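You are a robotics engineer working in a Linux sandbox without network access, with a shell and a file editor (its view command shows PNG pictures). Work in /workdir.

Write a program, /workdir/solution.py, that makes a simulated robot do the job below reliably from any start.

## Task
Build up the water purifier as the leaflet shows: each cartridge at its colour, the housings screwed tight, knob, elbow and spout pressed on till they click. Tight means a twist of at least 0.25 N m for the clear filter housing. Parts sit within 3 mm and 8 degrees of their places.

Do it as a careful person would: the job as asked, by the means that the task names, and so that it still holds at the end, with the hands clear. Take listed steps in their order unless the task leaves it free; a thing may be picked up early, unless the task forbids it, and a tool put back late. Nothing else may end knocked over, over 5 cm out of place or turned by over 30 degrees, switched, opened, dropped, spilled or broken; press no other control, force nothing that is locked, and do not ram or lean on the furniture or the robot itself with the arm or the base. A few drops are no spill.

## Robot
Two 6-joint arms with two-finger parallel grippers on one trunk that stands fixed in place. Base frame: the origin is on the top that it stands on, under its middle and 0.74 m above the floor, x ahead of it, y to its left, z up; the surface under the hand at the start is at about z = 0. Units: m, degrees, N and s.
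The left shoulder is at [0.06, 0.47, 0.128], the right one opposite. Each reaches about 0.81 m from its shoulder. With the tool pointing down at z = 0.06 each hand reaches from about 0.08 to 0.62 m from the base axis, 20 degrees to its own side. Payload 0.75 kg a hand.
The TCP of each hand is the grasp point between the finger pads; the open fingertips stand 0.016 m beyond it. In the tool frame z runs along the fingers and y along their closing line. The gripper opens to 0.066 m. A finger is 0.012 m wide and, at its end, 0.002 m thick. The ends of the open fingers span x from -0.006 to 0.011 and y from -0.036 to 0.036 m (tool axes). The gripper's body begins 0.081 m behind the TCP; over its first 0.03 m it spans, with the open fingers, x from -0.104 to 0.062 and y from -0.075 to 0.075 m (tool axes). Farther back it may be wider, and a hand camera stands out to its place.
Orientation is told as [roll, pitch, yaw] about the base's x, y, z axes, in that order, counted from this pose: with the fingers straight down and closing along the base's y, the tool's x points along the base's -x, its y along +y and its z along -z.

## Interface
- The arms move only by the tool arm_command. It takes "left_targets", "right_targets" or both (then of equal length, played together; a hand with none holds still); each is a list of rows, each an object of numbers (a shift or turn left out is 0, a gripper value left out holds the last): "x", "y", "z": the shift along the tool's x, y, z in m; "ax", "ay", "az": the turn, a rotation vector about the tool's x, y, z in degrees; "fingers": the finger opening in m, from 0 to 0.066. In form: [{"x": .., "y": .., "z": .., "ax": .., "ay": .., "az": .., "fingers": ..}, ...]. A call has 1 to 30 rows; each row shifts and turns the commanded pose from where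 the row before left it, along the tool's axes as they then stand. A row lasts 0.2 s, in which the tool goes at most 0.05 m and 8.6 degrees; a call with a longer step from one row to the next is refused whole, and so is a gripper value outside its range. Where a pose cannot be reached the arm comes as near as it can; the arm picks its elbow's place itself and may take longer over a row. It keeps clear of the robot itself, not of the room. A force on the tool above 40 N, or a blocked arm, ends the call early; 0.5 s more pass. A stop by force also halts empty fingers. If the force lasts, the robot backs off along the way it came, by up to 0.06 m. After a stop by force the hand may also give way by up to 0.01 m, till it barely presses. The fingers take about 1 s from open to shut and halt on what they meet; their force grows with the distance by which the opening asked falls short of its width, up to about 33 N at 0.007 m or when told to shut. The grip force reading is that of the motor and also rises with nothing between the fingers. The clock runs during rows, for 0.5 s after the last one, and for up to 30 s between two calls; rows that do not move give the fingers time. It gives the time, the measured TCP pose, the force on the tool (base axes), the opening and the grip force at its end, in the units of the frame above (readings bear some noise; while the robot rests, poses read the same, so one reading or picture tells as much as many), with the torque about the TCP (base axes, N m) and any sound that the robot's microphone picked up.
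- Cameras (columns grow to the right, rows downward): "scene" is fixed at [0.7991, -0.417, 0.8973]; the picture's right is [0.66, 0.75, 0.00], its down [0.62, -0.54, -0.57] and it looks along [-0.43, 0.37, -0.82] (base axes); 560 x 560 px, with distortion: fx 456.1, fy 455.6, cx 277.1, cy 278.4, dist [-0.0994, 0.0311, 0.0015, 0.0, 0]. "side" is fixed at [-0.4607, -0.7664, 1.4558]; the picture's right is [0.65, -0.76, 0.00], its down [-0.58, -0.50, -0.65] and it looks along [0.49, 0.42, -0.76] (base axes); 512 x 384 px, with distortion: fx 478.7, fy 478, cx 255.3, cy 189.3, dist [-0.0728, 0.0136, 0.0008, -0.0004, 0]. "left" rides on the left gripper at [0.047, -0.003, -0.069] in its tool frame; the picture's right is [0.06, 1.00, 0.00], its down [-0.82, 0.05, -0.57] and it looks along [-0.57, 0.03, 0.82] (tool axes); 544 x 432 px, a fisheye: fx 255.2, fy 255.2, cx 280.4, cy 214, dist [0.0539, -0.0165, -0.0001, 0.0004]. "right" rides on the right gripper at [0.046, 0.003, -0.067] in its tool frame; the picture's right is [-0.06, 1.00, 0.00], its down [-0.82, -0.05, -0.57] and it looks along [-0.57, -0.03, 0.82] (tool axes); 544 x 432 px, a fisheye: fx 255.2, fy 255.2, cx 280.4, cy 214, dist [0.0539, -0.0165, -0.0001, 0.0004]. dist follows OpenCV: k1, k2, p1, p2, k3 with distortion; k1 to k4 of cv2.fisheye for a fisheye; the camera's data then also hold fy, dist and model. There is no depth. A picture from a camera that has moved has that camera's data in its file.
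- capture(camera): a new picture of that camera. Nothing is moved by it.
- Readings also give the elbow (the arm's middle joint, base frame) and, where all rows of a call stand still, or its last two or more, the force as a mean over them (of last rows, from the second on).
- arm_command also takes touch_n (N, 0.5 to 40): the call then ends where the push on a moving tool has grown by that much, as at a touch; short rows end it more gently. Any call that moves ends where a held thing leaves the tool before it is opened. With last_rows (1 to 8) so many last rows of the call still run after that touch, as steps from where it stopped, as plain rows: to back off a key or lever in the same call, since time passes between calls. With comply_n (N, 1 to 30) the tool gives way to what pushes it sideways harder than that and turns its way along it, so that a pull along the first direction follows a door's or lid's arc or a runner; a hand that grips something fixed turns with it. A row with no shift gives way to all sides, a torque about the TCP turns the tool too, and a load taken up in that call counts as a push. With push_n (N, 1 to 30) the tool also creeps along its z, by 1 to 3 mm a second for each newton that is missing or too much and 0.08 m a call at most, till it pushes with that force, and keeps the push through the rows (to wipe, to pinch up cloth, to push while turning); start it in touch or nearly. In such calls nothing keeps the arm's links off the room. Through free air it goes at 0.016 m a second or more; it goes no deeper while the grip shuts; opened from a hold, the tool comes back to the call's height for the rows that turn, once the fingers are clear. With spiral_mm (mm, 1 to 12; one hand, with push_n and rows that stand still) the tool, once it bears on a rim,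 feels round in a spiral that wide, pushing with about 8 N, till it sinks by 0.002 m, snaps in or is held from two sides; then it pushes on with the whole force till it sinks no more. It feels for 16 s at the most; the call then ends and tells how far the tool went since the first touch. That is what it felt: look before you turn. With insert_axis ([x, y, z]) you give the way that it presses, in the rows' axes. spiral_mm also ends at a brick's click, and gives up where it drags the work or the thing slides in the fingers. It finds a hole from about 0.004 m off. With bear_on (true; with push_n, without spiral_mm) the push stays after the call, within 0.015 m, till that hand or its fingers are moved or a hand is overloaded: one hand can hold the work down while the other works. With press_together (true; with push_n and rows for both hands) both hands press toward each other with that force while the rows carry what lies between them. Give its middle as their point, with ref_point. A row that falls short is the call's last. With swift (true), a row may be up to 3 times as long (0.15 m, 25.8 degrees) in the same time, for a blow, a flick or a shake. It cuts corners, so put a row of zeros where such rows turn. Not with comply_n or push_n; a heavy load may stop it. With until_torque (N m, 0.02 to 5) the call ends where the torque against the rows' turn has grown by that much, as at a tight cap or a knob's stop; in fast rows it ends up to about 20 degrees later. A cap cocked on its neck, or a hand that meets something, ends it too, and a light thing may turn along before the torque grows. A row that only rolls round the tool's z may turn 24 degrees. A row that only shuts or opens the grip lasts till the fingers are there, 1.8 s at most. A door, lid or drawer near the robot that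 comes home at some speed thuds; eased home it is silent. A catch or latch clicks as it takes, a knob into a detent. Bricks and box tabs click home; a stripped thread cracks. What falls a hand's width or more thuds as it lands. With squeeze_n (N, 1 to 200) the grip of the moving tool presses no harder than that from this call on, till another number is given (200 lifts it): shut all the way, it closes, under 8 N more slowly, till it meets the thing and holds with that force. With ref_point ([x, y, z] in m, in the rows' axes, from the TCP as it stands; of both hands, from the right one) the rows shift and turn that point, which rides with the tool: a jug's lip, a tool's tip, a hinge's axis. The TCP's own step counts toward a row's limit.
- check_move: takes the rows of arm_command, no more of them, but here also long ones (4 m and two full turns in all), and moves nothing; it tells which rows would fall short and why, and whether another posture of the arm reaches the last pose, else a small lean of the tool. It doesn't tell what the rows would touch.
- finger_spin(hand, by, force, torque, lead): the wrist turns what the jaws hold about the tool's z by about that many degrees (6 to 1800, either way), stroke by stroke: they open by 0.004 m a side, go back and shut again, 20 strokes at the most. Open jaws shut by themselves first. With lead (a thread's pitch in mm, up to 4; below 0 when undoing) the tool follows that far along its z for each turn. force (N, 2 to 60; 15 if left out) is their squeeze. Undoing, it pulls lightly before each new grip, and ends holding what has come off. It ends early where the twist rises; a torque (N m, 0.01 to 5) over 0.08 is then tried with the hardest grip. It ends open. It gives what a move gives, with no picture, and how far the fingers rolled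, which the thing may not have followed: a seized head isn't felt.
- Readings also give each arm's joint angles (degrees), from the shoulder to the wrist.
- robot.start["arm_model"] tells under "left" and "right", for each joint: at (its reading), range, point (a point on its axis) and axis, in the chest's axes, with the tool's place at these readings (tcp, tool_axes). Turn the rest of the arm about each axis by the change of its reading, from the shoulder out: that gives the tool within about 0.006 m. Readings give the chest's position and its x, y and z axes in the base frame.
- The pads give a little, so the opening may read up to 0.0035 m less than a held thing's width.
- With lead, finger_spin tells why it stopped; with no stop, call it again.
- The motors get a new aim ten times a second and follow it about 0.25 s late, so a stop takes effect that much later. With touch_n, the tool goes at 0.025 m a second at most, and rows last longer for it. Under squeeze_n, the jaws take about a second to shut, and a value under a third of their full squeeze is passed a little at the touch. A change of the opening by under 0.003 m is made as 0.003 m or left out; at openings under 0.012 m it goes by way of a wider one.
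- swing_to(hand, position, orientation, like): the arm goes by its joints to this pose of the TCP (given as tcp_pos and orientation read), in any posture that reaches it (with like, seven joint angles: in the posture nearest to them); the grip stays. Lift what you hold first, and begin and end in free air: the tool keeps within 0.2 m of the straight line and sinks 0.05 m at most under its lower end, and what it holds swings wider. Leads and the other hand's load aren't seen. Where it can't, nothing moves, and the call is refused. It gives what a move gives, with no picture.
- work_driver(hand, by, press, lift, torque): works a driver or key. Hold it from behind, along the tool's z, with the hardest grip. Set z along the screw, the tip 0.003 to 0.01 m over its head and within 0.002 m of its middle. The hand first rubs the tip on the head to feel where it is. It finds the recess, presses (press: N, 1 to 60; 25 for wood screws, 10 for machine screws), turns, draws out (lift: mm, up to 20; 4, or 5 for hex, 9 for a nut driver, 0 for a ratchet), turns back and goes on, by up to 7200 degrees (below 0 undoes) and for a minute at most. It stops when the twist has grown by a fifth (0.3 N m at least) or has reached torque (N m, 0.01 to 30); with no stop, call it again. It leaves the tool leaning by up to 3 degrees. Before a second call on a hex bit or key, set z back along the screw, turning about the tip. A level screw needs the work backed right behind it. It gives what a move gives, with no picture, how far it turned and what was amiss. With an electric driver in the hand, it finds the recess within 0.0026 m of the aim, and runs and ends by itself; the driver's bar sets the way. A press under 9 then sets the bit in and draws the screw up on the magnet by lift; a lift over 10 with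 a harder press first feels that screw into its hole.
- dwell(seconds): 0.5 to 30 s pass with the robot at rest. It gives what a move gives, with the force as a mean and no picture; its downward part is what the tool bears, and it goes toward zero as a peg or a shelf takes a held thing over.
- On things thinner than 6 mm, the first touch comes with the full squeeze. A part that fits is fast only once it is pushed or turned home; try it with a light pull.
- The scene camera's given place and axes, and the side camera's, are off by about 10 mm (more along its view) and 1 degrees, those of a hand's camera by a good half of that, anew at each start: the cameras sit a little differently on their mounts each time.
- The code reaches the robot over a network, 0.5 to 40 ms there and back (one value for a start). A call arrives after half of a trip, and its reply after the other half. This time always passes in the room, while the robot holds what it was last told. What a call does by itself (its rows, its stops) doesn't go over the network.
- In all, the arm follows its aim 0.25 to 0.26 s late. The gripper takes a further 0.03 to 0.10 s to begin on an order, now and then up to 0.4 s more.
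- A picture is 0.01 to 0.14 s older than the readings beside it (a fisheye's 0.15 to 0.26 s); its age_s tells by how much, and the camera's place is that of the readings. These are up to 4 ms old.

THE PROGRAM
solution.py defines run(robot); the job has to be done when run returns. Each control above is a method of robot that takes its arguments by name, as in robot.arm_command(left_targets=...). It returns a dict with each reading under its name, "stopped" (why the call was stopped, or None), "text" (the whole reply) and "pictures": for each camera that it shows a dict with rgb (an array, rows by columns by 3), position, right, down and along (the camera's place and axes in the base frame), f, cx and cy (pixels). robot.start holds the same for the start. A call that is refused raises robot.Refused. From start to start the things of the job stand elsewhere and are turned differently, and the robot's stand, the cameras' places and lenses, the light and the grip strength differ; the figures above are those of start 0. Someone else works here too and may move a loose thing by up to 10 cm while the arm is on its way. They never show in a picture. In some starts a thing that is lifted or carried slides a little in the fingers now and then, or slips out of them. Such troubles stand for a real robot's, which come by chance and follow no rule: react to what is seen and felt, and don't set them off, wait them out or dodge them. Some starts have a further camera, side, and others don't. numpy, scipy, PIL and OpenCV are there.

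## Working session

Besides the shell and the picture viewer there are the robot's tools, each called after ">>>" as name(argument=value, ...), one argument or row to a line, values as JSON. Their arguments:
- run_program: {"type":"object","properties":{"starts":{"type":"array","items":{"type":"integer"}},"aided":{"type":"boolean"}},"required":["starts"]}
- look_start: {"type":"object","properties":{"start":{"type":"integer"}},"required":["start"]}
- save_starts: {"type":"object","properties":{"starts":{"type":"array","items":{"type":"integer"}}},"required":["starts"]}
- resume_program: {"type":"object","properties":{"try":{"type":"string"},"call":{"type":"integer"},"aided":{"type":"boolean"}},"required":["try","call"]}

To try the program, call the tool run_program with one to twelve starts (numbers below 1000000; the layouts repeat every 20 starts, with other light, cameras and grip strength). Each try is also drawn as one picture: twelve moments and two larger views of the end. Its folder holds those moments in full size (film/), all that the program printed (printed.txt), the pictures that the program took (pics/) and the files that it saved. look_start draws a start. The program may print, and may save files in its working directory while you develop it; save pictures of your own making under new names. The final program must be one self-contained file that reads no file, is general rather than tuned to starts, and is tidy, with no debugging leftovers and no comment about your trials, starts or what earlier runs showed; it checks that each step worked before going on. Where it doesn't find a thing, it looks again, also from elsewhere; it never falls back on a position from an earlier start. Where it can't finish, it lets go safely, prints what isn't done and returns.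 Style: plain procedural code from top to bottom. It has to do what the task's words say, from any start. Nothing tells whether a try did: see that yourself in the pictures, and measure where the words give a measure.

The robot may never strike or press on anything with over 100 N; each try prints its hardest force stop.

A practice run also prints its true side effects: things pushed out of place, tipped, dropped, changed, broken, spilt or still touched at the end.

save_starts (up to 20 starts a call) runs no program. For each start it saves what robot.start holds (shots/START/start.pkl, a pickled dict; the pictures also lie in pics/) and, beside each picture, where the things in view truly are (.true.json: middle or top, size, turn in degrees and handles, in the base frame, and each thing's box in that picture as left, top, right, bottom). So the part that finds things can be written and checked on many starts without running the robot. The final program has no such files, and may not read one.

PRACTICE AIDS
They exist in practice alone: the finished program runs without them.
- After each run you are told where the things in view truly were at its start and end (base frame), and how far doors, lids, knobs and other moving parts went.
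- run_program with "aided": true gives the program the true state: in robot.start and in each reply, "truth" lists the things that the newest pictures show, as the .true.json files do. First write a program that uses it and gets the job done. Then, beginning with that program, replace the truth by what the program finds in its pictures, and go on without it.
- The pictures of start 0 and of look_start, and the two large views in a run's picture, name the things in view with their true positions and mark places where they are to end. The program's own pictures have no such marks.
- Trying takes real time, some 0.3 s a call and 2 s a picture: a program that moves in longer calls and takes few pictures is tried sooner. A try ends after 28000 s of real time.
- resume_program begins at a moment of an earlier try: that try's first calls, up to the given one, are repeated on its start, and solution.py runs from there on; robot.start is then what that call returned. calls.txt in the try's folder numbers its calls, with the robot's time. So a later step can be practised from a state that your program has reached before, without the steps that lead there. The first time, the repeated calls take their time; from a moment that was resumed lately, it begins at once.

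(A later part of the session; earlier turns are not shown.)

```bash
cd /workdir && sed -n 151,303p src/e_room.py && cat src/f_plan.py
```

```text
        pose = frame(point - axes @ (sight + world["mount"][hand][:3, 3]), axes)
        q = easy_joints(hand, pose)
        if q is not None and q[4] > 25 and abs(q[3]) < 70:
            points = carry(pose, hand_points(hand))
            if points[:, 2].min() > lowest and clearance(points, group) > 0.025:
                found.append(q)
    if not found:
        raise Trouble(f"the {hand} hand has no way to look there")
    return np.array(found)


def calibrate_on_base(count):
    """Each hand looks at the base from postures that differ as much as may be."""
    world["stands"].append(world["base"])
    views = []
    for hand in HANDS:
        give_way_to(hand)
        postures = viewpoints(hand, carry(world["base"], [0, 0, 0.04]), 0.2, 0.33, CRUISE + 0.01)
        weighed, chosen = postures * [3, 2, 2, 1.5, 1.5, 0.35], [int(np.argmax(postures[:, 5]))]
        while len(chosen) < count:
            chosen.append(int(np.argmax(np.min(length(weighed[:, None] - weighed[chosen]), 1))))
        for q in sorted(postures[chosen], key=lambda q: q[5]):
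            travel(hand, pose_at(hand, q))
            views.append(look(hand))
            sight_base(views[-1])
    for hand in HANDS:
        if sum(seen["view"]["hand"] == hand and seen["stand"] == len(world["stands"]) - 1 for seen in world["sightings"]) < count / 2:
            raise Trouble("the base does not show where it was seen")
    calibrate()
    return views


def close_views(point, top, others):
    """Two close looks at a point from different sides."""
    hand = nearest_hand(point)
    give_way_to(hand)
    postures, views = viewpoints(hand, point, 0.16, 0.25, max(0.1, top + 0.03)), []
    eyes = np.array([(pose_at(hand, q) @ world["mount"][hand])[:3, 3] for q in postures])
    sights = unit(eyes - point)
    costs = 12 * length(eyes - point) + 3 * (1 - sights[:, 2]) + 3 * np.isfinite(ray_hits(point + 0.005 * UP, sights, others).min(1))
    for _ in range(2):
        best = np.argmin(costs + length((postures - joints(hand)) * [1, 1, 1, 1, 1, 0.5]) / 120)
        travel(hand, pose_at(hand, postures[best]))
        views.append(look(hand))
        costs += 4 * ramp(sights @ sights[best], 0.8, 0.95)
    return views


def label_colours(views, middle):
    """The colour of a label on the base's front, from each view that shows it."""
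    points, colours = middle + np.mgrid[-0.025:0.0251:0.001, 0:1, -0.004:0.0041:0.001].reshape(3, -1).T @ world["base"][:3, :3].T, []
    for view in views:
        pixels = project(view["lens"], eye_pose(view), points[None])
        facing = angle_between(eye_pose(view)[:3, 3] - middle, -world["base"][:3, 1]) < 66
        if facing and in_sight(view, middle) and sample(view["field"], pixels).min() > 0.99:
            colours.append(np.median(sample(balanced(view), pixels)[0], 0))
    return colours


def read_labels(views):
    """The cartridges' colours in the order of the bosses, or None. A label that the views do not show is looked at."""
    colours = []
    for middle in carry(world["base"], [(x, -SLAB[1], 0.017) for x, _ in BOSSES]):
        if len(label_colours(views, middle)) < 2:
            hand = nearest_hand(middle - 0.2 * world["base"][:3, 1])
            give_way_to(hand)
            poses = [pose_at(hand, q) for q in viewpoints(hand, middle, 0.18, 0.3, 0.1)]
            travel(hand, max(poses, key=lambda pose: unit(middle - (pose @ world["mount"][hand])[:3, 3]) @ world["base"][:3, 1]))
            views = views + [look(hand)]
        if not label_colours(views, middle):
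            return None
        colours.append(np.median(label_colours(views, middle), 0))
    red, green, blue = np.transpose(colours)
    names = {np.argmax((red - blue) / (red + blue + 20)): "orange", np.argmin(red): "black", np.argmax(blue): "white"}
    return [names[number] for number in range(3)] if len(names) == 3 else None


def extent(thing):
    """The heights of a thing's lowest and highest points."""
    own = solids(SHAPES[thing["kind"]], thing["pose"])
    ends = np.stack([own["start"][:, 2], own["start"][:, 2] + own["axis"][:, 2] * own["length"]])
    bulge = own["radius"] * length(own["axis"][:, :2])
    return (ends - bulge).min(), (ends + bulge).max()


def rack_bearing(views, pose):
    """The direction of the bars under a ring, or None if there are none."""
    cells = np.dstack([*np.mgrid[-0.015:0.0151:0.001, -0.015:0.0151:0.001], np.full((31, 31), -0.003)]) + pose[:3, 3]
    along_x, along_y = np.gradient(np.mean([sample(contrast_map(view, "green"), project(view["lens"], eye_pose(view), cells))
                                            for view in views], 0))
    stripes = np.mean((along_x + 1j * along_y) ** 2)
    return np.degrees(np.angle(stripes)) / 2 + 90 if abs(stripes) > 15 else None


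def note_clutter(sheet, thing):
    """Notes what else is near a thing: empty holders, and spots such as a tray's rim that are not bare."""
    centre = centre_of(thing)
    cells = np.dstack([sheet["cells"], np.full(sheet["cells"].shape[:2], RIM_TOP)])[layer(sheet, "plain", RIM_TOP)[1] < 0.3]
    world["clutter"] = cells[(length(cells - centre) < 0.08) & (distances(cells, solids_of([thing])).min(1) > 0.003)]
    for holder in candidates(sheet, "holder", 1, all_but(None)):
        if holder["share"] > 0.75 and holder["merit"] > 0.35 and not overlaps("holder", holder["pose"], all_but(None)):
            world["things"].append(holder)


def examine(thing):
    """Finds out from near by how a thing lies. It may have been moved since it was seen."""
    kind, others = thing["kind"], all_but(thing)
    for _ in range(3):
        centre = centre_of(thing)
        views = close_views(centre, extent(thing)[1], others)
        sheet = chart(views, area_around(centre, 0.14))
        found = [{"pose": thing["pose"], "merit": 0.6, "odds": 1}]
        for floor in {TRAY_TOP, floor_under(centre)}:
            found += sorted(candidates(sheet, kind, 1, others, floor), key=lambda option: -option["merit"])[:4]
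        spread = [0.004, 0.004, 0.004, wobble(kind), wobble(kind), 8]
        found = [{**option, **fit(kind, option["pose"], views, spread, (5, 3, 2, 2), others)} for option in found]
        best = max(found, key=lambda option: option["share"] ** 3 * (option["merit"] * option["odds"]) ** 0.3
                   * min(1, option["support"] / 40) / (1 + length(option["pivot"] - centre) / 0.3))
        best = fit_turned(kind, best["pose"], views, spread, (4, 3, 2, 2), others) if kind not in ROUND else best
        if best["share"] < LEAST_SHARE.get(kind, 0.6):
            break
        thing.update(pose=best["pose"], share=best["share"])
        if length(best["pivot"] - centre) < 0.04:
            note_clutter(sheet, thing)
            bars = rack_bearing(views, thing["pose"]) if kind == "ring" else None
            thing["racked"] = bars is not None
            if thing["racked"]:
                thing["pose"] = thing["pose"] @ flat_pose(0, 0, bars - bearing(thing["pose"][:, 0]))
            return True
    return False


def locate(kind):
    """A loose thing of this kind, examined; one on the base comes first. Where none is known, the table is searched again.

    A thing that has often failed may be something else, so it must be found anew."""
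    while True:
        known = [thing for thing in world["things"] if thing["kind"] == kind]
        if known:
            thing = max(known, key=lambda thing: (floor_under(centre_of(thing)), -thing.get("failures", 0), thing["merit"]))
            if (thing.get("failures", 0) < 3 or world["searches"] == SEARCHES) and examine(thing):
                return thing
            forget(thing)
            world["decoys"].append((kind, centre_of(thing)))
        elif world["searches"] < SEARCHES:
            world["searches"] += 1
            search(survey(world["searches"]))
        else:
            raise Trouble("it is not to be found")


def forget(thing):
    world["things"] = [other for other in world["things"] if other is not thing]


# ---------------------------------------------------------------- planning grasps

def fan(point, width, angles, closing=(0, 0, 0), depth=0.006, cost=0.0, rolls=(0, 180)):
    """Grasps of a point with the fingers slanted by these angles about their closing line; a low camera is preferred."""
    slants = [spin(closing) @ about_y(-angle) @ about_z(roll) @ FINGERS_DOWN for angle in angles for roll in rolls]
    return [{"pose": frame(point - axes @ (0.003, 0, depth), axes), "point": np.array(point, float), "width": width,
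             "cost": cost + 0.5 * max(0, axes[2, 0])} for axes in slants]


ALONG_X, ALONG_Z = (0, 0, 90), (90, 0, 0)    # turns that bring the closing line from a thing's y to its other axes
SIDEWAYS = (-135, -120, -105, -90, -75, -60, -45, 45, 60, 75, 90, 105, 120, 135)
GRASPS = {
    "ring": fan((0, -RING_RADIUS, 0), 0.0044, (-20, 0, 20), depth=0.012) + fan((0, -RING_RADIUS, 0), 0.0044, (0,), depth=0.0145, cost=1),
    "stopper": fan((0, 0, 0.0135), 0.032, range(0, 181, 15), depth=0.008),
    "housing": fan((0, 0, 0.082), 0.056, range(0, 76, 15)) + fan((0, 0, 0.06), 0.056, range(45, 151, 15), cost=0.2),
    "knob": fan((0, 0, 0.015), 0.028, range(0, 136, 15)) + fan((0, 0, 0.015), 0.028, (0, 15), depth=0.012, cost=1),
    "elbow": fan((0, 0, 0.027), 0.018, range(-120, 121, 15), ALONG_X)
    + fan((0, -0.021, 0.027), 0.0126, SIDEWAYS, ALONG_Z, depth=0.011, cost=1)
    + fan((0, 0, 0.018), 0.036, SIDEWAYS, ALONG_Z, depth=0.011, cost=0.8)
    + fan((0, 0, 0.006), 0.0096, SIDEWAYS, depth=0.011, cost=1.5)
    + fan((0, -0.012, 0.027), 0.0415, range(-120, 121, 15), depth=0.01, cost=0.3)
    + fan((0, -0.012, 0.027), 0.0415, range(-75, 76, 15), depth=0.0135, cost=0.8),
    "spout": fan((0, 0, 0.06), 0.009, range(-60, 61, 15), ALONG_X, rolls=[180])
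    + fan((0, 0, 0.06), 0.009, range(-60, 61, 15), ALONG_X, cost=1.5, rolls=[0])
    + fan((0, 0, 0.09), 0.009, range(-45, 46, 15), ALONG_X, cost=2)
    + fan((0, 0, 0.055), 0.009, range(-105, 106, 15), depth=0.012, cost=0.8),
    **{colour: fan((0, 0, 0.062), 0.038, range(0, 76, 15)) + fan((0, 0, 0.048), 0.038, range(45, 106, 15), cost=0.2)
       for colour in CARTRIDGES},
}
STOP_COST = 3.0


def turns_of(pose, step=15):
    return [pose @ flat_pose(0, 0, angle) for angle in range(0, 360, step)]


def equal_poses(kind, pose):
    """A round thing is the same however it is turned about its axis."""
    if kind not in ROUND:
        return [pose]
    across = np.cross(UP, pose[:3, 2])
    level = bearing(across @ pose[:3, :3]) - 90 if length(across) > 0.15 else 0
    return turns_of(pose @ flat_pose(0, 0, level))


def posture_cost(hand, pose, lift):
    """How awkward a pose of the tool is for the arm, which must also reach above it."""
    tilt = np.degrees(np.arccos(np.clip(-pose[2, 2], -1, 1)))
    q = easy_joints(hand, pose) if tilt < 72 and abs(pose[2, 1]) < 0.45 else None
    if q is None or easy_joints(hand, shifted(pose, lift * UP)) is None:
        return np.inf
    return (tilt / 60) ** 2 + (q[3] / 110) ** 2 + (q[5] / 260) ** 2 + ramp(q[4], 30, 14) + 0.5 * ramp(q[2], 45, 27)


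def crowding_cost(pose, gap, lift, group, floor=TRAY_TOP, own=None):
    """How near the hand comes to anything on its way straight down to a pose, and what its fingers may catch on there."""
    fingers = carry(pose, finger_points(round(gap, 3)))
    points = np.concatenate([carry(pose, HAND_BODY), fingers])
    if points[:len(HAND_BODY), 2].min() < floor + 0.012 or fingers[:, 2].min() < floor - 0.002:
        return np.inf
    points = np.concatenate([points, fingers + 0.012 * UP, points + lift / 2 * UP, points + lift * UP])
    free = clearance(points, group)
    if free < 0.0005 or (own is not None and distances(points, own).min() < 0.002):
        return np.inf
    x, y, z = carry(invert(pose), np.vstack([world["clutter"], *world["bumps"]])).T
    snags = np.sum((np.abs(x - 0.004) < 0.009) & (np.abs(y) < gap / 2 + 0.006) & (z < FINGERTIP + 0.003))
    return 0.005 / (free + 0.001) + max(0, floor + 0.003 - fingers[:, 2].min()) / 0.002 + 0.1 * snags


def easiest(hand, poses, gap, lift, group, floor=TRAY_TOP, owns=None):
    """The cost and the number of the best among poses of the tool."""
    best = np.inf, 0
    for cost, number in sorted((posture_cost(hand, pose, lift), number) for number, pose in enumerate(poses)):
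        if cost + 0.2 >= best[0]:
            break
        best = min(best, (cost + crowding_cost(poses[number], gap, lift, group, floor, owns and owns[number]), number))
    return best


def opening_for(grasp):
    return min(WIDE_OPEN, grasp["width"] + (0.016 if grasp["width"] > 0.006 else 0.01))


def holds(kind, place, group):
    """Adds to a place what each grasp of each hand costs there, and the thing's pose for it."""
    table = np.full((len(HANDS), len(GRASPS[kind]), 2), np.inf)
    owns, first = [solids(SHAPES[kind], pose) for pose in place["poses"]], place["poses"][0]
    top = extent({"kind": kind, "pose": first})[1]
    for (side, hand), (number, grasp) in itertools.product(enumerate(HANDS), enumerate(GRASPS[kind])):
        if length(first[:2, 3] - SHOULDER[hand][:2]) < 0.76:
            lift = max(place["entry"], top - carry(first, grasp["point"])[2]) + 0.025
            table[side, number] = easiest(hand, [pose @ grasp["pose"] for pose in place["poses"]], opening_for(grasp),
                                          lift, group, place.get("floor", TRAY_TOP), owns)
    return {**place, "costs": table[..., 0] + [grasp["cost"] / 2 for grasp in GRASPS[kind]], "choices": table[..., 1]}


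def free_spots(group):
    """For each hand, and for both, a place on the table that is bare and far from other things."""
    sheet, spots = world["sheet"], []
    bare = cv2.erode(layer(sheet, "plain", 0.002)[0], cv2.getStructuringElement(cv2.MORPH_ELLIPSE, (37, 37)))[::5, ::5].ravel()
    floors = TRAY_TOP * (layer(sheet, "wood", 0)[0][::5, ::5].ravel() < 0.5)
    cells = np.column_stack([sheet["cells"][::5, ::5].reshape(-1, 2), np.full(len(bare), 0.02)])
    over_slab = length(np.maximum(np.abs(carry(invert(world["base"]), cells)) - SLAB, 0))
    space = np.minimum.reduce([distances(cells, group).min(1), over_slab, leaflet_distance(cells)])
    for wish in (0.36, 0.34), (0.36, -0.34), (0.4, 0):
        score = np.minimum(space, 0.1) + 0.1 * np.minimum(bare, 0.7) - 0.35 * length(cells[:, :2] - wish) - (space < 0.04)
        spots.append(np.append(cells[np.argmax(score), :2], floors[np.argmax(score)]))
    return spots


def stopping_places(kind, group):
    """Where a thing can be put down between two grasps."""
    places = []
    for spot, (axes, height, _, _) in itertools.product(free_spots(group), RESTING[kind]):
        for yaw in range(0, 360, 30 if axes[2, 2] < 0.5 else 360):
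            pose = frame(spot + height * UP, about_z(yaw) @ axes)
            pose = shifted(pose, -(pose[:3, :3] @ middle_of(kind)) * [1, 1, 0])
            places.append({"poses": equal_poses(kind, pose), "entry": 0.01, "floor": spot[2]})
    if kind in ("elbow", "spout"):
        ports = [frame([*port, PLUG_SEAT + 0.003]) for port in ((INLET, OUTLET) if kind == "elbow" else (OUTLET,))]
        places += [{"poses": [world["base"] @ pose], "entry": 0.013, "on_base": True} for port in ports for pose in turns_of(port, 30)]
    return places


def plan(thing, goal):
    """The first leg of the cheapest way to bring a thing to its goal: hand, grasp, the thing's pose before and after."""
    kind, group = thing["kind"], obstacles(thing)
    floor = float(np.clip(extent(thing)[0] + 0.001, 0, TRAY_TOP))
    start = holds(kind, {"poses": equal_poses(kind, thing["pose"]), "entry": 0.015, "floor": floor}, group)
    places = [holds(kind, goal, group)]
    if np.min(start["costs"] + places[0]["costs"]) > STOP_COST + 1:
        places += [holds(kind, place, group) for place in stopping_places(kind, group)]
    costs = np.array([place["costs"] for place in places])
    legs, to_go = np.min(costs[:, None] + costs, axis=(2, 3)), np.array([0] + [np.inf] * (len(places) - 1))
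    for _ in range(2):
        to_go[1:] = STOP_COST + np.min(legs + to_go, 1)[1:]
    totals = start["costs"] + costs + to_go[:, None, None]
    if not np.isfinite(totals.min()):
        raise Trouble("no hand can take it as it lies")
    where, side, number = np.unravel_index(np.argmin(totals), totals.shape)
    before, after = (place["poses"][int(place["choices"][side, number])] for place in (start, places[where]))
    leg = {"hand": HANDS[side], "grasp": GRASPS[kind][number], "before": before, "after": after, "final": where == 0,
           "entry": places[where]["entry"], "cost": totals.min()}
    return {**leg, "seat": invert(world["base"]) @ after} if "on_base" in places[where] else leg
```

```bash
cd /workdir && cat src/g_base.py && sed -n 1,260p src/h_job.py
```

```text
# ---------------------------------------------------------------- bringing the base within reach

def refit_base(view, others=None):
    """Fits the base anew to this view. Where little of it shows, it is taken to stand where it stood."""
    found = fit("base", world["base"], [view], [0.002, 0.002, 0.001, 0.3, 0.3, 1], (8, 5, 3, 2, 2), others)
    if found["share"] < 0.55 and found["shown"] < 70:
        return {"pose": world["base"], "support": 0}
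    if found["share"] < 0.55:
        guess = slid_into_place(view, "base", world["base"], 40)
        found = fit("base", guess, [view], [0.005, 0.005, 0.001, 0.3, 0.3, 3], (10, 8, 5, 3, 2, 2), others)
    if found["share"] < 0.55:
        raise Trouble("the base is not where it was")
    moved = base_apart(world["base"], found["pose"]) > 0.0025
    if moved:
        found = fit("base", levelled(found["pose"]), [view], [0.003, 0.003, 0.001, 0.3, 0.3, 1.5], (4, 3, 2, 2), others)
    if moved or found["support"] > 80:
        world["base"] = levelled(found["pose"])
    return found


def seek_base():
    """Looks where the base should be, and over the whole table if it is not there."""
    hand, middle = nearest_hand(world["base"][:3, 3]), carry(world["base"], [0, 0, 0.04])
    give_way_to(hand)
    postures = viewpoints(hand, middle, 0.25, 0.35, CRUISE + 0.01)
    costs = [length(q - joints(hand)) / 100 - 3 * unit(pose_at(hand, q)[:3, 3] - middle)[2] for q in postures]
    travel(hand, pose_at(hand, postures[np.argmin(costs)]))
    try:
        refit_base(look(hand))
    except Trouble:
        world["base"] = find_base_anywhere()[0]


def find_base_anywhere():
    views = []
    for number in range(len(ROUNDS)):
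        views += survey(number)
        world.setdefault("white", {hand: colour_cast([view for view in views if view["hand"] == hand]) for hand in HANDS})
        found = find_base(views)
        if found is not None:
            return found, views
    raise Trouble("the base is not to be found")


def choose_places():
    """Where the base has room to turn, and where both hands can work on it, its front toward the parts that go there."""
    sheet = world["sheet"]
    cells = np.dstack([sheet["cells"], np.zeros(sheet["cells"].shape[:2])])[::2, ::2].reshape(-1, 3)
    own = np.all(np.abs(carry(invert(world["base"]), cells)) < SLAB + 0.012, 1)
    taken = cells[(layer(sheet, "wood", 0)[1][::2, ::2].ravel() < 0.5) & ~own & (np.abs(cells[:, 1]) < 0.28)]
    fronts = [centre_of(thing)[1] for thing in world["things"] if thing["kind"] in ("housing", "knob", "elbow", "spout")]
    front, back, facing = ("left", "right", 180) if sum(fronts) > 0 else ("right", "left", 0)

    def awkwardness(pose):
        bosses, ports = carry(pose, [(*at, 0) for at in BOSSES])[:, :2], carry(pose, [(*at, 0) for at in (INLET, OUTLET)])[:, :2]
        from_front, from_back = (length(bosses - SHOULDER[hand][:2]) for hand in (front, back))
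        beyond = [np.minimum(from_front, from_back).max() - 0.53, 2 * (0.165 - length(bosses).min()), (from_front.max() - 0.57) / 2,
                  (from_back.max() - 0.56) / 2, (length(ports - SHOULDER[front][:2]).max() - 0.53) / 2]
        covered = np.sum(np.all(np.abs(carry(invert(pose), taken)) < SLAB + 0.008, 1))
        return 100 * np.maximum(beyond, 0).sum() + covered / 80 + abs(pose[1, 0]) + abs(pose[1, 3])

    work = min((flat_pose(x, y, facing + yaw) for x in np.arange(0.23, 0.305, 0.01) for y in np.arange(-0.1, 0.105, 0.01)
                for yaw in range(-15, 16, 5)), key=awkwardness)
    turning = min((np.array([x, y, 0]) for x in np.arange(0.22, 0.345, 0.01) for y in np.arange(-0.1, 0.105, 0.005)),
                  key=lambda spot: np.sum(length(taken - spot) < length(SLAB[:2]) + 0.004) / 500 + length(spot - work[:3, 3]))
    return turning, work


def base_apart(pose, other):
    """About how far the end bosses are from one pose of the base to another."""
    return length(pose[:2, 3] - other[:2, 3]) + 0.09 * np.radians(abs(wrap(bearing(pose[:, 0]) - bearing(other[:, 0]))))


def base_path(turning, work):
    corners = [world["base"], work]
    if angle_between(world["base"][:3, 0], work[:3, 0]) > 25:
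        corners[1:1] = frame(turning, world["base"][:3, :3]), frame(turning, work[:3, :3])
    return [corners[0]] + [blend(a, b, share) for a, b in zip(corners, corners[1:])
                           for share in np.linspace(0, 1, int(base_apart(a, b) / 0.02) + 2)[1:]]


def boss_holds(hand, path):
    """Ways to hold a boss, each with how many poses of the path the arm can follow and what that costs."""
    group, found = obstacles(), []
    for boss, closing, grasp in itertools.product(BOSSES, range(0, 360, 15), fan((0, 0, 0.0385), 0.0466, (15, 30, 45), depth=0.012)):
        hold, costs, roll = flat_pose(*boss, closing) @ grasp["pose"], [], None
        for pose in path:
            cost = posture_cost(hand, pose @ hold, 0.025 if costs else 0.07)
            q = joints_for(hand, pose @ hold)
            if cost > 2.2 or (costs and abs(q[5] - roll) > 90) or clearance(carry(pose @ hold, HAND_BODY), group) < 0.015:
                break
            costs, roll = costs + [cost], q[5]
        if len(costs) > 1:
            found.append({"hold": hold, "boss": boss, "count": len(costs), "cost": np.mean(costs) + grasp["cost"] + 2 * (boss[0] == 0)})
    return found


def plan_drag(path):
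    """A hold for each hand, and the part of the path along which they can take the base."""
    pairs = [pair for pair in itertools.product(*(boss_holds(hand, path) for hand in HANDS)) if pair[0]["boss"] != pair[1]["boss"]]
    for pair in sorted(pairs, key=lambda pair: sum(way["cost"] for way in pair) - 0.5 * min(way["count"] for way in pair)):
        left, right = (carry(way["hold"], HAND_BODY[::3]) for way in pair)
        count = min(way["count"] for way in pair)
        uncrossed = all(carry(pose, left.mean(0))[1] > carry(pose, right.mean(0))[1] for pose in path[:count])
        if uncrossed and length(left[:, None] - right).min() > 0.035:
            return {hand: way["hold"] for hand, way in zip(HANDS, pair)}, path[1:count]
    raise Trouble("the hands cannot take hold of the base")


def drag(holding, path):
    """Both hands take a boss, bear part of the base's weight and slide it along the path."""
    grip(WIDE_OPEN, *HANDS)
    for hand in HANDS:
        above = shifted(world["base"] @ holding[hand], 0.07 * UP)
        aside = shifted(above, 0.08 * unit(SHOULDER[hand] * [1, 1, 0] - above[:3, 3] * [1, 1, 0]) + 0.06 * UP)
        travel(hand, aside if easy_joints(hand, aside) is not None else above)
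    glide({hand: shifted(world["base"] @ holding[hand], 0.06 * UP) for hand in HANDS})
    refit_base(look(HANDS[0]))
    glide({hand: shifted(world["base"] @ holding[hand], 0.025 * UP) for hand in HANDS})
    glide({hand: world["base"] @ holding[hand] for hand in HANDS}, 0.01)
    for hand in HANDS:
        settle(hand, world["base"] @ holding[hand], tolerance=0.002, tries=2)
    grip(0, *HANDS)
    held = {hand: invert(world["base"]) @ tool(hand) for hand in HANDS}
    try:
        if any(abs(finger_gap(hand) - 0.0455) > 0.004 for hand in HANDS):
            raise Trouble("a hand has missed its boss")
        play({hand: [joints_for(hand, shifted(tool(hand), 0.02 * UP))] for hand in HANDS}, 0.005)
        for _ in range(2 * len(path) + 3):
            while len(path) > 1 and base_apart(world["base"], path[0]) < 0.028:
                path = path[1:]
            missing = base_apart(world["base"], path[0])
            if missing < 0.006:
                break
            step = blend(world["base"], path[0], min(1, 0.04 / missing)) @ invert(world["base"])
            goals = {hand: step @ frame(tool(hand)[:3, 3], (world["base"] @ held[hand])[:3, :3]) for hand in HANDS}
            play({hand: [joints_near(hand, goals[hand], joints(hand)) + world["aim"][hand] - joints(hand)] for hand in HANDS}, 0.012)
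            (left, right), (left_now, right_now) = (held[hand][:3, 3] for hand in HANDS), (tool(hand)[:3, 3] for hand in HANDS)
            axes = about_z(bearing(left_now - right_now) - bearing(left - right))
            world["base"] = levelled(frame((left_now + right_now - axes @ (left + right)) / 2, axes))
    finally:
        relax(*HANDS)
        grip(WIDE_OPEN, *HANDS)
        glide({hand: shifted(tool(hand), 0.05 * UP) for hand in HANDS})
        glide({hand: shifted(tool(hand), 0.07 * unit(SHOULDER[hand] * [1, 1, 0] - tool(hand)[:3, 3] * [1, 1, 0]) + 0.04 * UP)
               for hand in HANDS})


def bring_base():
    turning, work = choose_places()
    for _ in range(7):
        if length(world["base"][:2, 3] - work[:2, 3]) < 0.011 and angle_between(world["base"][:3, 0], work[:3, 0]) < 5:
            return
        try:
            drag(*plan_drag(base_path(turning, work)))
        except Trouble as trouble:
            print("moving the base:", trouble)
        seek_base()


# ---------------------------------------------------------------- picking up and putting down

SPOTS = np.vstack([np.zeros(3), circle(0.0022, 7)[[0, 3, 1, 4, 2, 5]], circle(0.0038, 6, 30, 330)])

# How freely these things are fitted to a picture while they are held, and how far off (pixels) their edges are sought.
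LEEWAY = {"ring": ([0.002, 0.001, 0.002, 5, 5, 3], (13, 8, 5, 3, 2)), "spout": ([0.0004, 0.0005, 0.001, 0.7, 1.2, 1], (4, 3, 2))}


def pick(thing, leg):
    hand, grasp, kind = leg["hand"], leg["grasp"], thing["kind"]
    give_way_to(hand)
    grip(opening_for(grasp), hand)
    hover = max(0.035, extent(thing)[1] - carry(leg["before"], grasp["point"])[2] + 0.025)
    travel(hand, shifted(leg["before"] @ grasp["pose"], hover * UP))
    found = fit(kind, leg["before"], [look(hand)], [0.002, 0.002, 0.0007, 1, 1, 2], (6, 4, 2, 2), all_but(thing))
    if found["share"] < 0.55 * thing["share"]:
        raise Trouble("it is no longer where it was seen")
    goal = found["pose"] @ grasp["pose"]
    glide({hand: shifted(goal, (hover - 0.012) * UP)})
    settle(hand, shifted(goal, (hover - 0.012) * UP), tolerance=0.0015, tries=2)
    world["bumps"].append(carry(goal, finger_points(round(finger_gap(hand), 3))[:36]))
    glide({hand: goal}, 0.008)
    if tool(hand)[2, 3] - goal[2, 3] < 0.007:
        settle(hand, goal, tolerance=0.001, tries=3)
    if tool(hand)[2, 3] - goal[2, 3] > 0.003:
        raise Trouble("something is in the fingers' way")
    if kind == "ring" and not thing["racked"]:
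        glide({hand: shifted(goal, -0.003 * UP)})
    in_hand = invert(tool(hand)) @ found["pose"]
    grip(0, hand)
    closing, point = in_hand[:3, :3] @ grasp["pose"][:3, 1], carry(in_hand, grasp["point"])
    squaring = unit(np.cross(closing, [0, 1, 0])) * angle_between(closing, np.array([0, 1, 0]))
    world["held"][hand] = {"kind": kind, "grasp": grasp, "resting": True, "failures": thing.get("failures", 0),
                           "in_hand": nudged(in_hand, np.array([0, -point[1], 0, *squaring]), point)}
    forget(thing)
    check_hold(hand)
    world["bumps"].pop()
    rise(hand, 0.03)
    world["held"][hand]["resting"] = False
    world["heard"].clear()


def still_held(hand):
    width = world["held"][hand]["grasp"]["width"]
    return -min(0.0045, 0.55 * width) < finger_gap(hand) - width < 0.0025


def check_hold(hand):
    if not still_held(hand):
        raise Trouble("it is not between the fingers as it should be")


def load_of(hand):
    load = world["held"][hand]
    return {"kind": load["kind"], "pose": tool(hand) @ load["in_hand"], "merit": 1.0, "failures": load["failures"]}


def refit_load(hand, view, bumped):
    """Sees how the held thing sits in the fingers now. It may have slid down, or swivelled where it was bumped."""
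    load, pose, others = load_of(hand), tool(hand), all_but(None)
    kind, grasped = load["kind"], carry(load["pose"], world["held"][hand]["grasp"]["point"])
    spread, reaches = LEEWAY.get(kind, ([0.002, 0.0007, 0.002, 1, 3, 1], (13, 8, 5, 3, 2)))
    changes = [np.array([0, 0, -slide, 0, 0, 0]) for slide in ([0] if kind == "ring" else [0, 0.005, 0.01])]
    changes += [np.array([0, 0, 0, *swivel * pose[:3, 1]]) for swivel in (-5, 5, -10, 10) if bumped]
    found = [fit(kind, nudged(load["pose"], change, grasped), [view], spread, reaches, others, pose[:3, :3]) for change in changes]
    doubt = np.minimum(np.arange(len(found)), 1) * (0.15 if kind == "spout" and not bumped else 0.07)
    best = found[int(np.argmax([result["support"] / (result["shown"] + 3) for result in found] - doubt))]
    if best["share"] > 0.5 and best["support"] > 9:
        world["held"][hand]["in_hand"] = invert(pose) @ best["pose"]


def foot_of(hand):
    """The held thing's origin, in the tool's frame."""
    return world["held"][hand]["in_hand"][:3, 3]


def line_up(leg, bumped=False):
    """Brings the held thing to just above its place, as the best view of the base shows that. Gives the tool's goal."""
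    hand, load, place = leg["hand"], world["held"][leg["hand"]], leg["after"]
    sightings = []
    travel(hand, shifted(place @ invert(load["in_hand"]), (leg["entry"] + 0.022) * UP))
    for number in range(4):
        view = look(hand)
        check_hold(hand)
        refit_load(hand, view, bumped and number == 0)
        if "seat" in leg:
            sightings.append(refit_base(view, solids_of([load_of(hand)])))
            place = max(reversed(sightings), key=lambda found: min(found["support"], 60))["pose"] @ leg["seat"]
        goal = place @ invert(load["in_hand"])
        above = shifted(goal, (leg["entry"] + 0.005) * UP)
        missing = length(carry(above, foot_of(hand)) - carry(tool(hand), foot_of(hand)))
        if missing > 0.003:
            glide({hand: above}, 0.008)
        settle(hand, above, foot_of(hand))
        if missing < 0.003 or "seat" not in leg:
            break
    return goal


def height_over(hand, goal):
    return (carry(tool(hand), foot_of(hand)) - carry(goal, foot_of(hand)))[2]


def sinks_to(hand, goal, height, pace=0.004):
    """Lowers the held thing to this height over its goal. Tells whether it came along."""
    glide({hand: shifted(goal, height * UP)}, pace)
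    check_hold(hand)
    return height_over(hand, goal) < height + 0.0055


def feel_down(hand, goal, wanted):
    """Lowers the held thing in short steps, till it is under the wanted height or meets something. Gives its height."""
    height = height_over(hand, goal)
    for step in range(12):
        settle(hand, shifted(goal, (height - 0.0035) * UP), foot_of(hand), tries=1)
        before, height = height, height_over(hand, goal)
        if height < wanted or (step and before - height < 0.001):
            break
    return height


def find_opening(hand, goal, entry, count):
    """Feels for the opening at several spots around the goal. Gives the goal under the spot where the thing went in, or None."""
    rim = entry + 0.002
    for aside in SPOTS[:count]:
        aim = shifted(goal, about_z(bearing(goal[:, 1]) - 90) @ aside)
        settle(hand, shifted(aim, (rim + 0.003) * UP), foot_of(hand), 0.0005)
        height = feel_down(hand, aim, entry - 0.0065)
        check_hold(hand)
        if height < entry - 0.0065:
            return aim
        rim = max(height, entry - 0.002)
        settle(hand, shifted(tool(hand), (rim + 0.004 - height) * UP), foot_of(hand), 0.001, 2)
    return None


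def lower(leg):
    """Lowers the held thing into its place. Gives the tool's goal."""
    hand, entry = leg["hand"], leg["entry"]
    for number, count in enumerate((7, len(SPOTS), len(SPOTS))):
        goal = line_up(leg, number > 0)
        way_in = find_opening(hand, goal, entry, count) if entry > 0.012 else goal
        if way_in is not None and entry > 0.03:
            if sinks_to(hand, way_in, 0.007, 0.012):
                settle(hand, shifted(goal, 0.007 * UP), foot_of(hand))
            way_in = goal if height_over(hand, goal) < 0.0125 else None
        if way_in is not None and sinks_to(hand, way_in, -0.001):
            world["held"][hand]["resting"] = True
            return way_in
        glide({hand: shifted(goal, (entry + 0.022) * UP)}, 0.008)
    raise Trouble("it does not go into its place")


def release(hand):
    """Opens the fingers and lifts them clear. Gives the thing as it should now lie."""
    thing, opening = load_of(hand), max(opening_for(world["held"][hand]["grasp"]) - 0.003, finger_gap(hand) + 0.007)
    del world["held"][hand]
    world["things"].append(thing)
    relax(hand)
    grip(opening, hand)
    rise(hand, max(0.03, extent(thing)[1] + 0.015 - carry(tool(hand), hand_points(hand))[:, 2].min()))
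    return thing


def put_aside(hand):
    """Sets the held thing down on a bare spot, tilted as it is."""
    load, group = load_of(hand), obstacles()
    foot = np.append(centre_of(load)[:2], min(extent(load)[0], carry(tool(hand), hand_points(hand))[:, 2].min()))
    goals = [pose @ shifted(tool(hand), -foot) for spot in free_spots(group) for pose in turns_of(frame(spot + 0.002 * UP))]
    cost, number = easiest(hand, goals, finger_gap(hand) + 0.012, 0.03, group)
    if not np.isfinite(cost):
        raise Trouble("there is no room to put it down")
    travel(hand, shifted(goals[number], 0.03 * UP))
    glide({hand: goals[number]}, 0.006)


def let_go(hand):
    """Leaves the hand empty and clear, whatever state it is in."""
    load = world["held"].get(hand)
    with contextlib.suppress(Trouble):
        if load and not load["resting"] and still_held(hand):
            rise(hand, 0.02)
            put_aside(hand)
    with contextlib.suppress(Trouble):
        if load:
            dropped = not load["resting"] and not still_held(hand)
            thing = release(hand)
            if dropped:
                thing["pose"] = shifted(thing["pose"], (floor_under(centre_of(thing)) - extent(thing)[0]) * UP)
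        else:
            relax(hand)
            if world["reply"][hand + "_finger_force"] > 10 and finger_gap(hand) > 0.002:
                grip(finger_gap(hand) + 0.012, hand)
            rise(hand, 0.04)


def fetch(thing, seats, entry):
    """Picks a thing up, so held that it can go to one of the seats; on the way it may be put down and taken anew."""
    for _ in range(4):
        thing["failures"] = thing.get("failures", 0) + 1
        leg = plan(thing, {"poses": [world["base"] @ seat for seat in seats], "entry": entry, "on_base": True})
        pick(thing, leg)
        if leg["final"]:
            return leg
        lower(leg)
        release(leg["hand"]).update(failures=thing["failures"] - 1, merit=2.0)
        thing = locate(thing["kind"])
    raise Trouble("it cannot be taken the right way round")


# ---------------------------------------------------------------- fitting the parts

PITCH, THREAD, TIGHT = 0.003, 0.010, 0.42    # of a housing: pitch and length of its thread, and the twist at which it is left
STROKE, RUN_DOWN = 300, 750                  # degrees: one turn of the wrist, and how far a housing is turned fast
SNAPS = ("knob", "elbow", "spout")
LANDMARKS = (("housing", "blue"), ("knob", "black"))    # fitted parts that help to see where the base is
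PUSHES, PUSHING_GAP = (7, 13, 18, 24, 30, 35), 0.006
OUTLET_PINCHES, OUTLET_GAP = fan((0, -0.021, 0.028), 0.0126, range(-45, 46, 15), ALONG_X, depth=0.011), 0.05

# How far over its seat a part comes to rest before it is pressed or screwed home, how long its way in is,
# and how many of the pushes it gets while it is held.
OFFERS = {"ring": (0, 0.018, 0), "stopper": (0.0055, 0.004, 2), "housing": (THREAD, 0.097, 1), "knob": (0.001, 0.013, 1),
          "elbow": (0.001, 0.013, 0), "spout": (0.001, 0.013, len(PUSHES)), **dict.fromkeys(CARTRIDGES, (0, 0.0135, 0))}


def set_ring(ring, seat):
    """The ring is offered aslant, hooked behind the boss, drawn toward the fingers and let fall."""
    wall = np.array([0, -RING_RADIUS, 0])
    offer = frame(wall + [0, 0.003, BOSS_TOP + 0.0055 - seat[2, 3]], spin([-10, 0, 0])) @ frame(-wall)
    leg = fetch(ring, [pose @ offer for pose in turns_of(seat)], OFFERS["ring"][1])
    hand, goal = leg["hand"], line_up(leg)
    glide({hand: goal}, 0.004)
    settle(hand, goal, foot_of(hand), tries=2)
    world["held"][hand]["resting"] = True
    glide({hand: shifted(goal, -0.005 * leg["after"][:3, 1] * [1, 1, 0])}, 0.002)
    return hand, release(hand)


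def clicked():
    return world["begun"] in SNAPS and any(word in sound for sound in world["heard"] for word in ("snap", "click"))


def press(hand, goal, point, forces, enough=lambda force, height: False):
    """Pushes down ever harder and steers against a drift aside, till it clicks or that is enough."""
    aim = goal
    for force in forces:
        bear_down(hand, aim, point, force)
        off = carry(tool(hand), point) - carry(goal, point)
        aim = shifted(aim, -0.6 * off * [1, 1, 0])
        if clicked() or enough(force, off[2]):
            return


def set_part(thing, seat):
    """Sets a part into its place and presses it as far as the fingers' hold is good for."""
    kind = thing["kind"]
    height, entry, pushes = OFFERS[kind]
    offer = shifted(seat, height * UP)
```

```bash
cd /workdir && sed -n 261,515p src/h_job.py; cat t14.py t63.py
```

```text
    yaws = range(0, 360, 15) if kind in ROUND else (0, -12, 12, -24, 24) if kind == "elbow" else [0]
    leg = fetch(thing, [offer @ flat_pose(0, 0, yaw) for yaw in yaws], entry)
    hand, goal = leg["hand"], lower(leg)
    press(hand, goal, foot_of(hand), PUSHES[:pushes])
    thing = release(hand)
    thing["turned"] = 0
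    return hand, thing


def turn_in(seat, thing):
    """By how many degrees a thing is turned from how it is to sit."""
    return bearing((invert(world["base"] @ seat) @ thing["pose"])[:, 0])


def square_up(elbow, seat):
    """Turns the elbow to the front while it is still loose: the fingers close lightly on its outlet, till it shows right."""
    hand, lead = nearest_hand(centre_of(elbow)), 0
    for number in range(4):
        pinches = [seat @ flat_pose(0, 0, lead) @ grasp["pose"] for grasp in OUTLET_PINCHES]
        cost, choice = easiest(hand, [world["base"] @ pinch for pinch in pinches], OUTLET_GAP, 0.03, obstacles(elbow))
        if not np.isfinite(cost):
            raise Trouble("no hand reaches its outlet")
        give_way_to(hand)
        grip(OUTLET_GAP, hand)
        travel(hand, shifted(world["base"] @ pinches[choice], 0.035 * UP))
        goal = refit_base(look(hand), solids_of([elbow]))["pose"] @ pinches[choice]
        glide({hand: goal}, 0.008)
        settle(hand, goal)
        grip(0.012, hand)
        grip(OUTLET_GAP, hand)
        rise(hand, 0.035)
        elbow["pose"] = world["base"] @ seat
        if not (examine(elbow) and sits_in("elbow", elbow["pose"], world["base"] @ seat, OFFERS["elbow"][0])):
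            raise Trouble("it has left its port")
        if abs(turn_in(seat, elbow)) < 3 + 0.7 * number:
            return
        lead = np.clip(lead - 0.7 * turn_in(seat, elbow), -10, 10)
    raise Trouble("it does not turn to the front")


def push_home(thing, seat):
    """Pushes on a part's top with the fingertips, as upright as may be."""
    kind, tips = thing["kind"], np.array([0.004, 0, FINGERTIP])
    top = carry(world["base"] @ seat, [0, 0, 2 * middle_of(kind)[2]])
    hand, options = nearest_hand(top), []
    for tilt in (0, 10, 20, 30):
        poses = [frame(top - axes @ tips, axes) for roll in range(-150, 151, 15) for axes in [leaning(hand, top, tilt, roll)]]
        cost, number = easiest(hand, poses, PUSHING_GAP, 0.03, obstacles(thing))
        options.append((cost + tilt / 20, poses[number]))
    cost, goal = min(options, key=lambda option: option[0])
    if not np.isfinite(cost):
        raise Trouble("no hand reaches it from above")
    give_way_to(hand)
    grip(PUSHING_GAP, hand)
    travel(hand, shifted(goal, 0.02 * UP))
    glide({hand: shifted(goal, 0.01 * UP)})
    settle(hand, shifted(goal, 0.01 * UP), tips, 0.001, 3)
    glide({hand: goal}, 0.004)
    press(hand, goal, tips, PUSHES, lambda force, height: height < (0.0015 if kind == "stopper" and force > 20 else -0.007))
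    relax(hand)
    rise(hand, 0.035)
    return hand


def twist(hand, rate):
    """One stroke of the wrist that follows the thread. Tells whether the housing is tight."""
    for _ in range(STROKE // (25 * rate)):
        if command({hand: [{"az": rate, "z": 1.2 * PITCH * rate / 360}] * 25}, until_torque=0.3)["stopped"]:
            return any(command({hand: [{"az": 1.0}]})[hand + "_wrist_torque"][2] > TIGHT for _ in range(14))
    return False


def thread_holds(hand):
    """Pulls lightly at the gripped housing. If it comes along, it is set onto its thread anew."""
    pose = tool(hand)
    bear_down(hand, pose, np.zeros(3), -9)
    if tool(hand)[2, 3] - pose[2, 3] < 0.003:
        return True
    glide({hand: shifted(pose, 0.016 * UP)}, 0.004)
    settle(hand, shifted(pose, 0.016 * UP))
    glide({hand: shifted(pose, 0.004 * UP)}, 0.004)
    bear_down(hand, pose, np.zeros(3), PUSHES[0])
    return False


def screw_tight(housing, seat):
    """Turns a housing down from above, stroke by stroke, slowly toward the end, till the wrist feels it tight."""
    hand = nearest_hand(centre_of(housing))
    housing.setdefault("turned", RUN_DOWN)
    give_way_to(hand)
    grip(WIDE_OPEN, hand)
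    for stroke in range(9):
        point = carry(world["base"] @ seat, [0, 0, 0.096 + max(0, THREAD - PITCH * housing["turned"] / 360)])
        if stroke == 0:
            travel(hand, frame(point + 0.042 * UP, leaning(hand, point, 0, STROKE / 2)))
            axis = (refit_base(look(hand), solids_of([housing]))["pose"] @ seat)[:2, 3]
        start = frame([*axis, point[2]], leaning(hand, point, 0, STROKE / 2))
        if stroke == 0:
            settle(hand, shifted(start, 0.04 * UP), tolerance=0.0015, tries=2)
            glide({hand: start}, 0.008)
        else:
            swing(hand, joints_for(hand, start))
        settle(hand, start, tolerance=0.001, tries=3)
        grip(0, hand)
        if abs(finger_gap(hand) - 0.055) > 0.004:
            raise Trouble("the fingers have missed the housing")
        first = joints(hand)[5]
        tight = twist(hand, 6 if housing["turned"] < RUN_DOWN else 2)
        housing["turned"] += wrap(joints(hand)[5] - first - STROKE / 2) + STROKE / 2
        swing(hand, joints(hand))
        world["threaded"] = world["threaded"] or thread_holds(hand)
        housing["turned"] *= world["threaded"]
        relax(hand)
        grip(WIDE_OPEN, hand)
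        if tight and world["threaded"]:
            rise(hand, 0.05)
            return hand
    raise Trouble("the housing does not get tight")


def sits_in(kind, pose, seat, higher):
    """Whether a part sits in its seat. One that may rest higher, not yet home, may lean and be turned more."""
    off, middle = invert(seat) @ pose, middle_of(kind) * UP
    shift = carry(off, middle) - middle
    lean, turn = angle_between(off[:3, 2], UP), 0 if kind in ROUND else abs(bearing(off[:, 0]))
    if higher:
        return length(shift - np.clip(shift[2], 0, higher) * UP) < 0.0045 and lean < 11 and turn < 36
    return length(shift) < 0.003 and np.hypot(lean, turn) < 7.5


def confirm(hand, thing, seat, higher=0.0):
    """Looks whether a part sits in its seat: first from where the hand is, in doubt from two more sides."""
    kind, view, expected = thing["kind"], look(hand), flat_pose(0, 0, turn_in(seat, thing), higher)
    thing["pose"] = world["base"] @ seat @ expected
    place = refit_base(view, solids_of([thing]))["pose"] @ seat
    found = fit_turned(kind, place @ expected, [view], [0.002, 0.002, 0.003, 3, 3, 5], (8, 5, 3, 2), all_but(thing))
    if found["share"] > LEAST_SHARE.get(kind, 0.6) and sits_in(kind, found["pose"], place, higher):
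        return True
    return examine(thing) and sits_in(kind, thing["pose"], world["base"] @ seat, higher)


def is_fast():
    """A part that has clicked home or caught its thread is not to be lifted again: the base would come along."""
    return clicked() or world["threaded"]


def try_to_fit(kind, seat):
    """One try, which goes on from how things lie. Gives the part, and whether it shows right in the end."""
    known, height = [thing for thing in world["things"] if thing["kind"] == kind], OFFERS[kind][0]
    thing = min(known, key=lambda thing: length(centre_of(thing) - (world["base"] @ seat)[:3, 3])) if is_fast() else locate(kind)
    hand = nearest_hand(centre_of(thing))
    if not is_fast() and (kind == "spout" or not sits_in(kind, thing["pose"], world["base"] @ seat, height)):
        hand, thing = (set_ring if kind == "ring" else set_part)(thing, seat)
        if kind in ("knob", "elbow") and not clicked() and not confirm(hand, thing, seat, height):
            raise Trouble("it does not stand in its place")
    if kind == "elbow" and not clicked():
        square_up(thing, seat)
    if kind in ("stopper", "knob", "elbow") and not clicked():
        hand = push_home(thing, seat)
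    if kind == "housing":
        hand = screw_tight(thing, seat)
    if kind in SNAPS and not clicked():
        raise Trouble("it did not click")
    return thing, confirm(hand, thing, seat)


def build_on(name, kind, seat):
    """Fits one part. Tells whether it sits right; one that is fast is left as it sits."""
    world.update(begun=kind, searches=0, heard=[], bumps=[], threaded=False)
    for _ in range(ATTEMPTS):
        try:
            thing, right = try_to_fit(kind, seat)
            if not right and not is_fast():
                raise Trouble("it does not sit right")
            forget(thing)
            world["wanted"][kind] -= 1
            world["fitted"] += [(*carry(seat, ends), radius, tint if (kind, tint) in LANDMARKS else None)
                                for *ends, radius, tint in (FLAT_RING if kind == "ring" else SHAPES[kind])]
            return right
        except Trouble as trouble:
            print(f"{name}: {trouble}")
            for hand in HANDS:
                if np.abs(joints(hand) - parking(hand)).max() > 3:
                    let_go(hand)
            with contextlib.suppress(Trouble):
                seek_base()
    raise Trouble("it could not be fitted")


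# ---------------------------------------------------------------- the job

ATTEMPTS = 7


def steps(colours):
    """The leaflet's steps: name, kind of part and its seat on the base."""
    def on_bosses(name, kinds, height):
        return [(f"{name} {number + 1}", kind, frame([*boss, height])) for number, (kind, boss) in enumerate(zip(kinds, BOSSES))]

    return (on_bosses("sealing ring", ["ring"] * 3, 0.0322) + on_bosses("cartridge", colours, 0.0445)
            + on_bosses("stopper", ["stopper"] * 3, 0.1213) + on_bosses("housing", ["housing"] * 3, 0.034)
            + [("knob", "knob", frame([*STEM, 0.034])), ("elbow", "elbow", frame([*INLET, PLUG_SEAT])),
               ("spout", "spout", frame([*OUTLET, PLUG_SEAT]))])


def begin(robot):
    world.clear()
    world.update(robot=robot, reply=robot.start, calibration={hand: np.zeros(len(CALIBRATION_SPREAD)) for hand in HANDS},
                 heard=[], held={}, things=[], fitted=[], decoys=[], sightings=[], stands=[], begun=None,
                 clutter=np.zeros((0, 3)), bumps=[],
                 base=flat_pose(0.35, 0, 0), leaflet=(0.5, 0),
                 wanted={**dict.fromkeys(POSTURES, 1), "ring": 3, "stopper": 3, "housing": 3})
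    world["mount"] = {hand: mount_of(hand, robot.start["pictures"][hand]) for hand in HANDS}
    world["aim"] = {hand: joints(hand) for hand in HANDS}
    for hand in sorted(HANDS, key=lambda hand: -abs(tool(hand)[1, 3])):
        swing(hand, aloft(hand, joints(hand), CRUISE + 0.03))
        swing(hand, parking(hand))


def prepare():
    """Finds the base, calibrates the arms on it, brings it within reach and finds the parts. Gives the labels' colours."""
    for _ in range(3):
        try:
            world["base"], views = find_base_anywhere()
            world["leaflet"] = find_leaflet(views)
            calibrate_on_base(10)
            world["leaflet"] = find_leaflet(views)
            search(views)
            bring_base()
            views = calibrate_on_base(4) + survey(0)
            search(views[8:])
            colours = read_labels(views)
            if colours:
                return colours
        except Trouble as trouble:
            print("getting ready:", trouble)
    raise Trouble("the base could not be set up")


def run(robot):
    to_do, amiss = steps(CARTRIDGES), []
    try:
        begin(robot)
        to_do = steps(prepare())
        while to_do:
            if not build_on(*to_do[0]):
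                amiss.append(to_do[0][0] + " (fast, but it does not show straight)")
            to_do.pop(0)
    except Trouble as trouble:
        print("Stopped:", trouble)
    for hand in HANDS:
        with contextlib.suppress(Trouble):
            park(hand)
    amiss += [name for name, _, _ in to_do]
    print("Not done: " + ", ".join(amiss) if amiss else "The purifier is built up.")
from off import *
from t10 import NAME,ALL,truths
for n in (ALL if sys.argv[1]=='all' else map(int,sys.argv[1].split(','))):
    V=load(f'runs/021_start{n}'); S=[v for v in V if v['tag']=='survey']; b=LAY[n%20][0]; t=time.process_time()
    B=find_base(S); line=f"{n} base {(B[:2,3]-b['centre'][:2])*1000} {wrap(bearing(B[:,0])-b['yaw']):.0f} {time.process_time()-t:.0f}s"
    V=calibrated(f'runs/021_start{n}'); S=[v for v in V if v['tag']=='survey']
    world['leaflet']=find_leaflet(S); line+=f" leaf {world['leaflet']}"
    world.update(decoys=[],begun=None,clutter=np.zeros((0,3)),bumps=[],wanted=dict(ring=3,stopper=3,housing=3,white=1,black=1,orange=1,knob=1,elbow=1,spout=1,holder=1)); t=time.process_time()
    search(S)
    for c in world['things']:
        d=min([length(c['pivot']-p)*1000 for p in truths(n,c['kind'])] or [0])
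        if d>6 or c['merit']<.15: line+=f" {c['kind']}{c['rank']}:{c['merit']*100:.0f}!{d:.0f}"
    print(line,len(world['things']),f'{time.process_time()-t:.0f}s',flush=True)
    pickle.dump({k:world[k] for k in('things','leaflet','base','calibration','mount','wanted')},open(f'tmp/w{n}.pkl','wb'))
import pickle,numpy as np,itertools
out=pickle.load(open('tmp/sp.pkl','rb')); keys=list(out[40][0])
def ratio(ks):
    r=[]
    for n,(F,c) in out.items():
        s=np.prod([np.maximum(F[k],0.03) for k in ks],0)**(1/len(ks)); t=s[c[0]-4:c[0]+5,c[1]-4:c[1]+5].max(); s=s.copy(); s[c[0]-12:c[0]+13,c[1]-12:c[1]+13]=0; r.append(t/s.max())
    return np.array(r)
print('now',ratio(['black','collar','necksteel5']).round(2))
res=[(ratio(ks),ks) for m in(2,3,4) for ks in itertools.combinations(keys,m) if sum('neck' in k for k in ks)<=2]
for r,ks in sorted(res,key=lambda x:-np.sort(x[0])[:2].mean())[:14]: print(ks,r.round(2))
```

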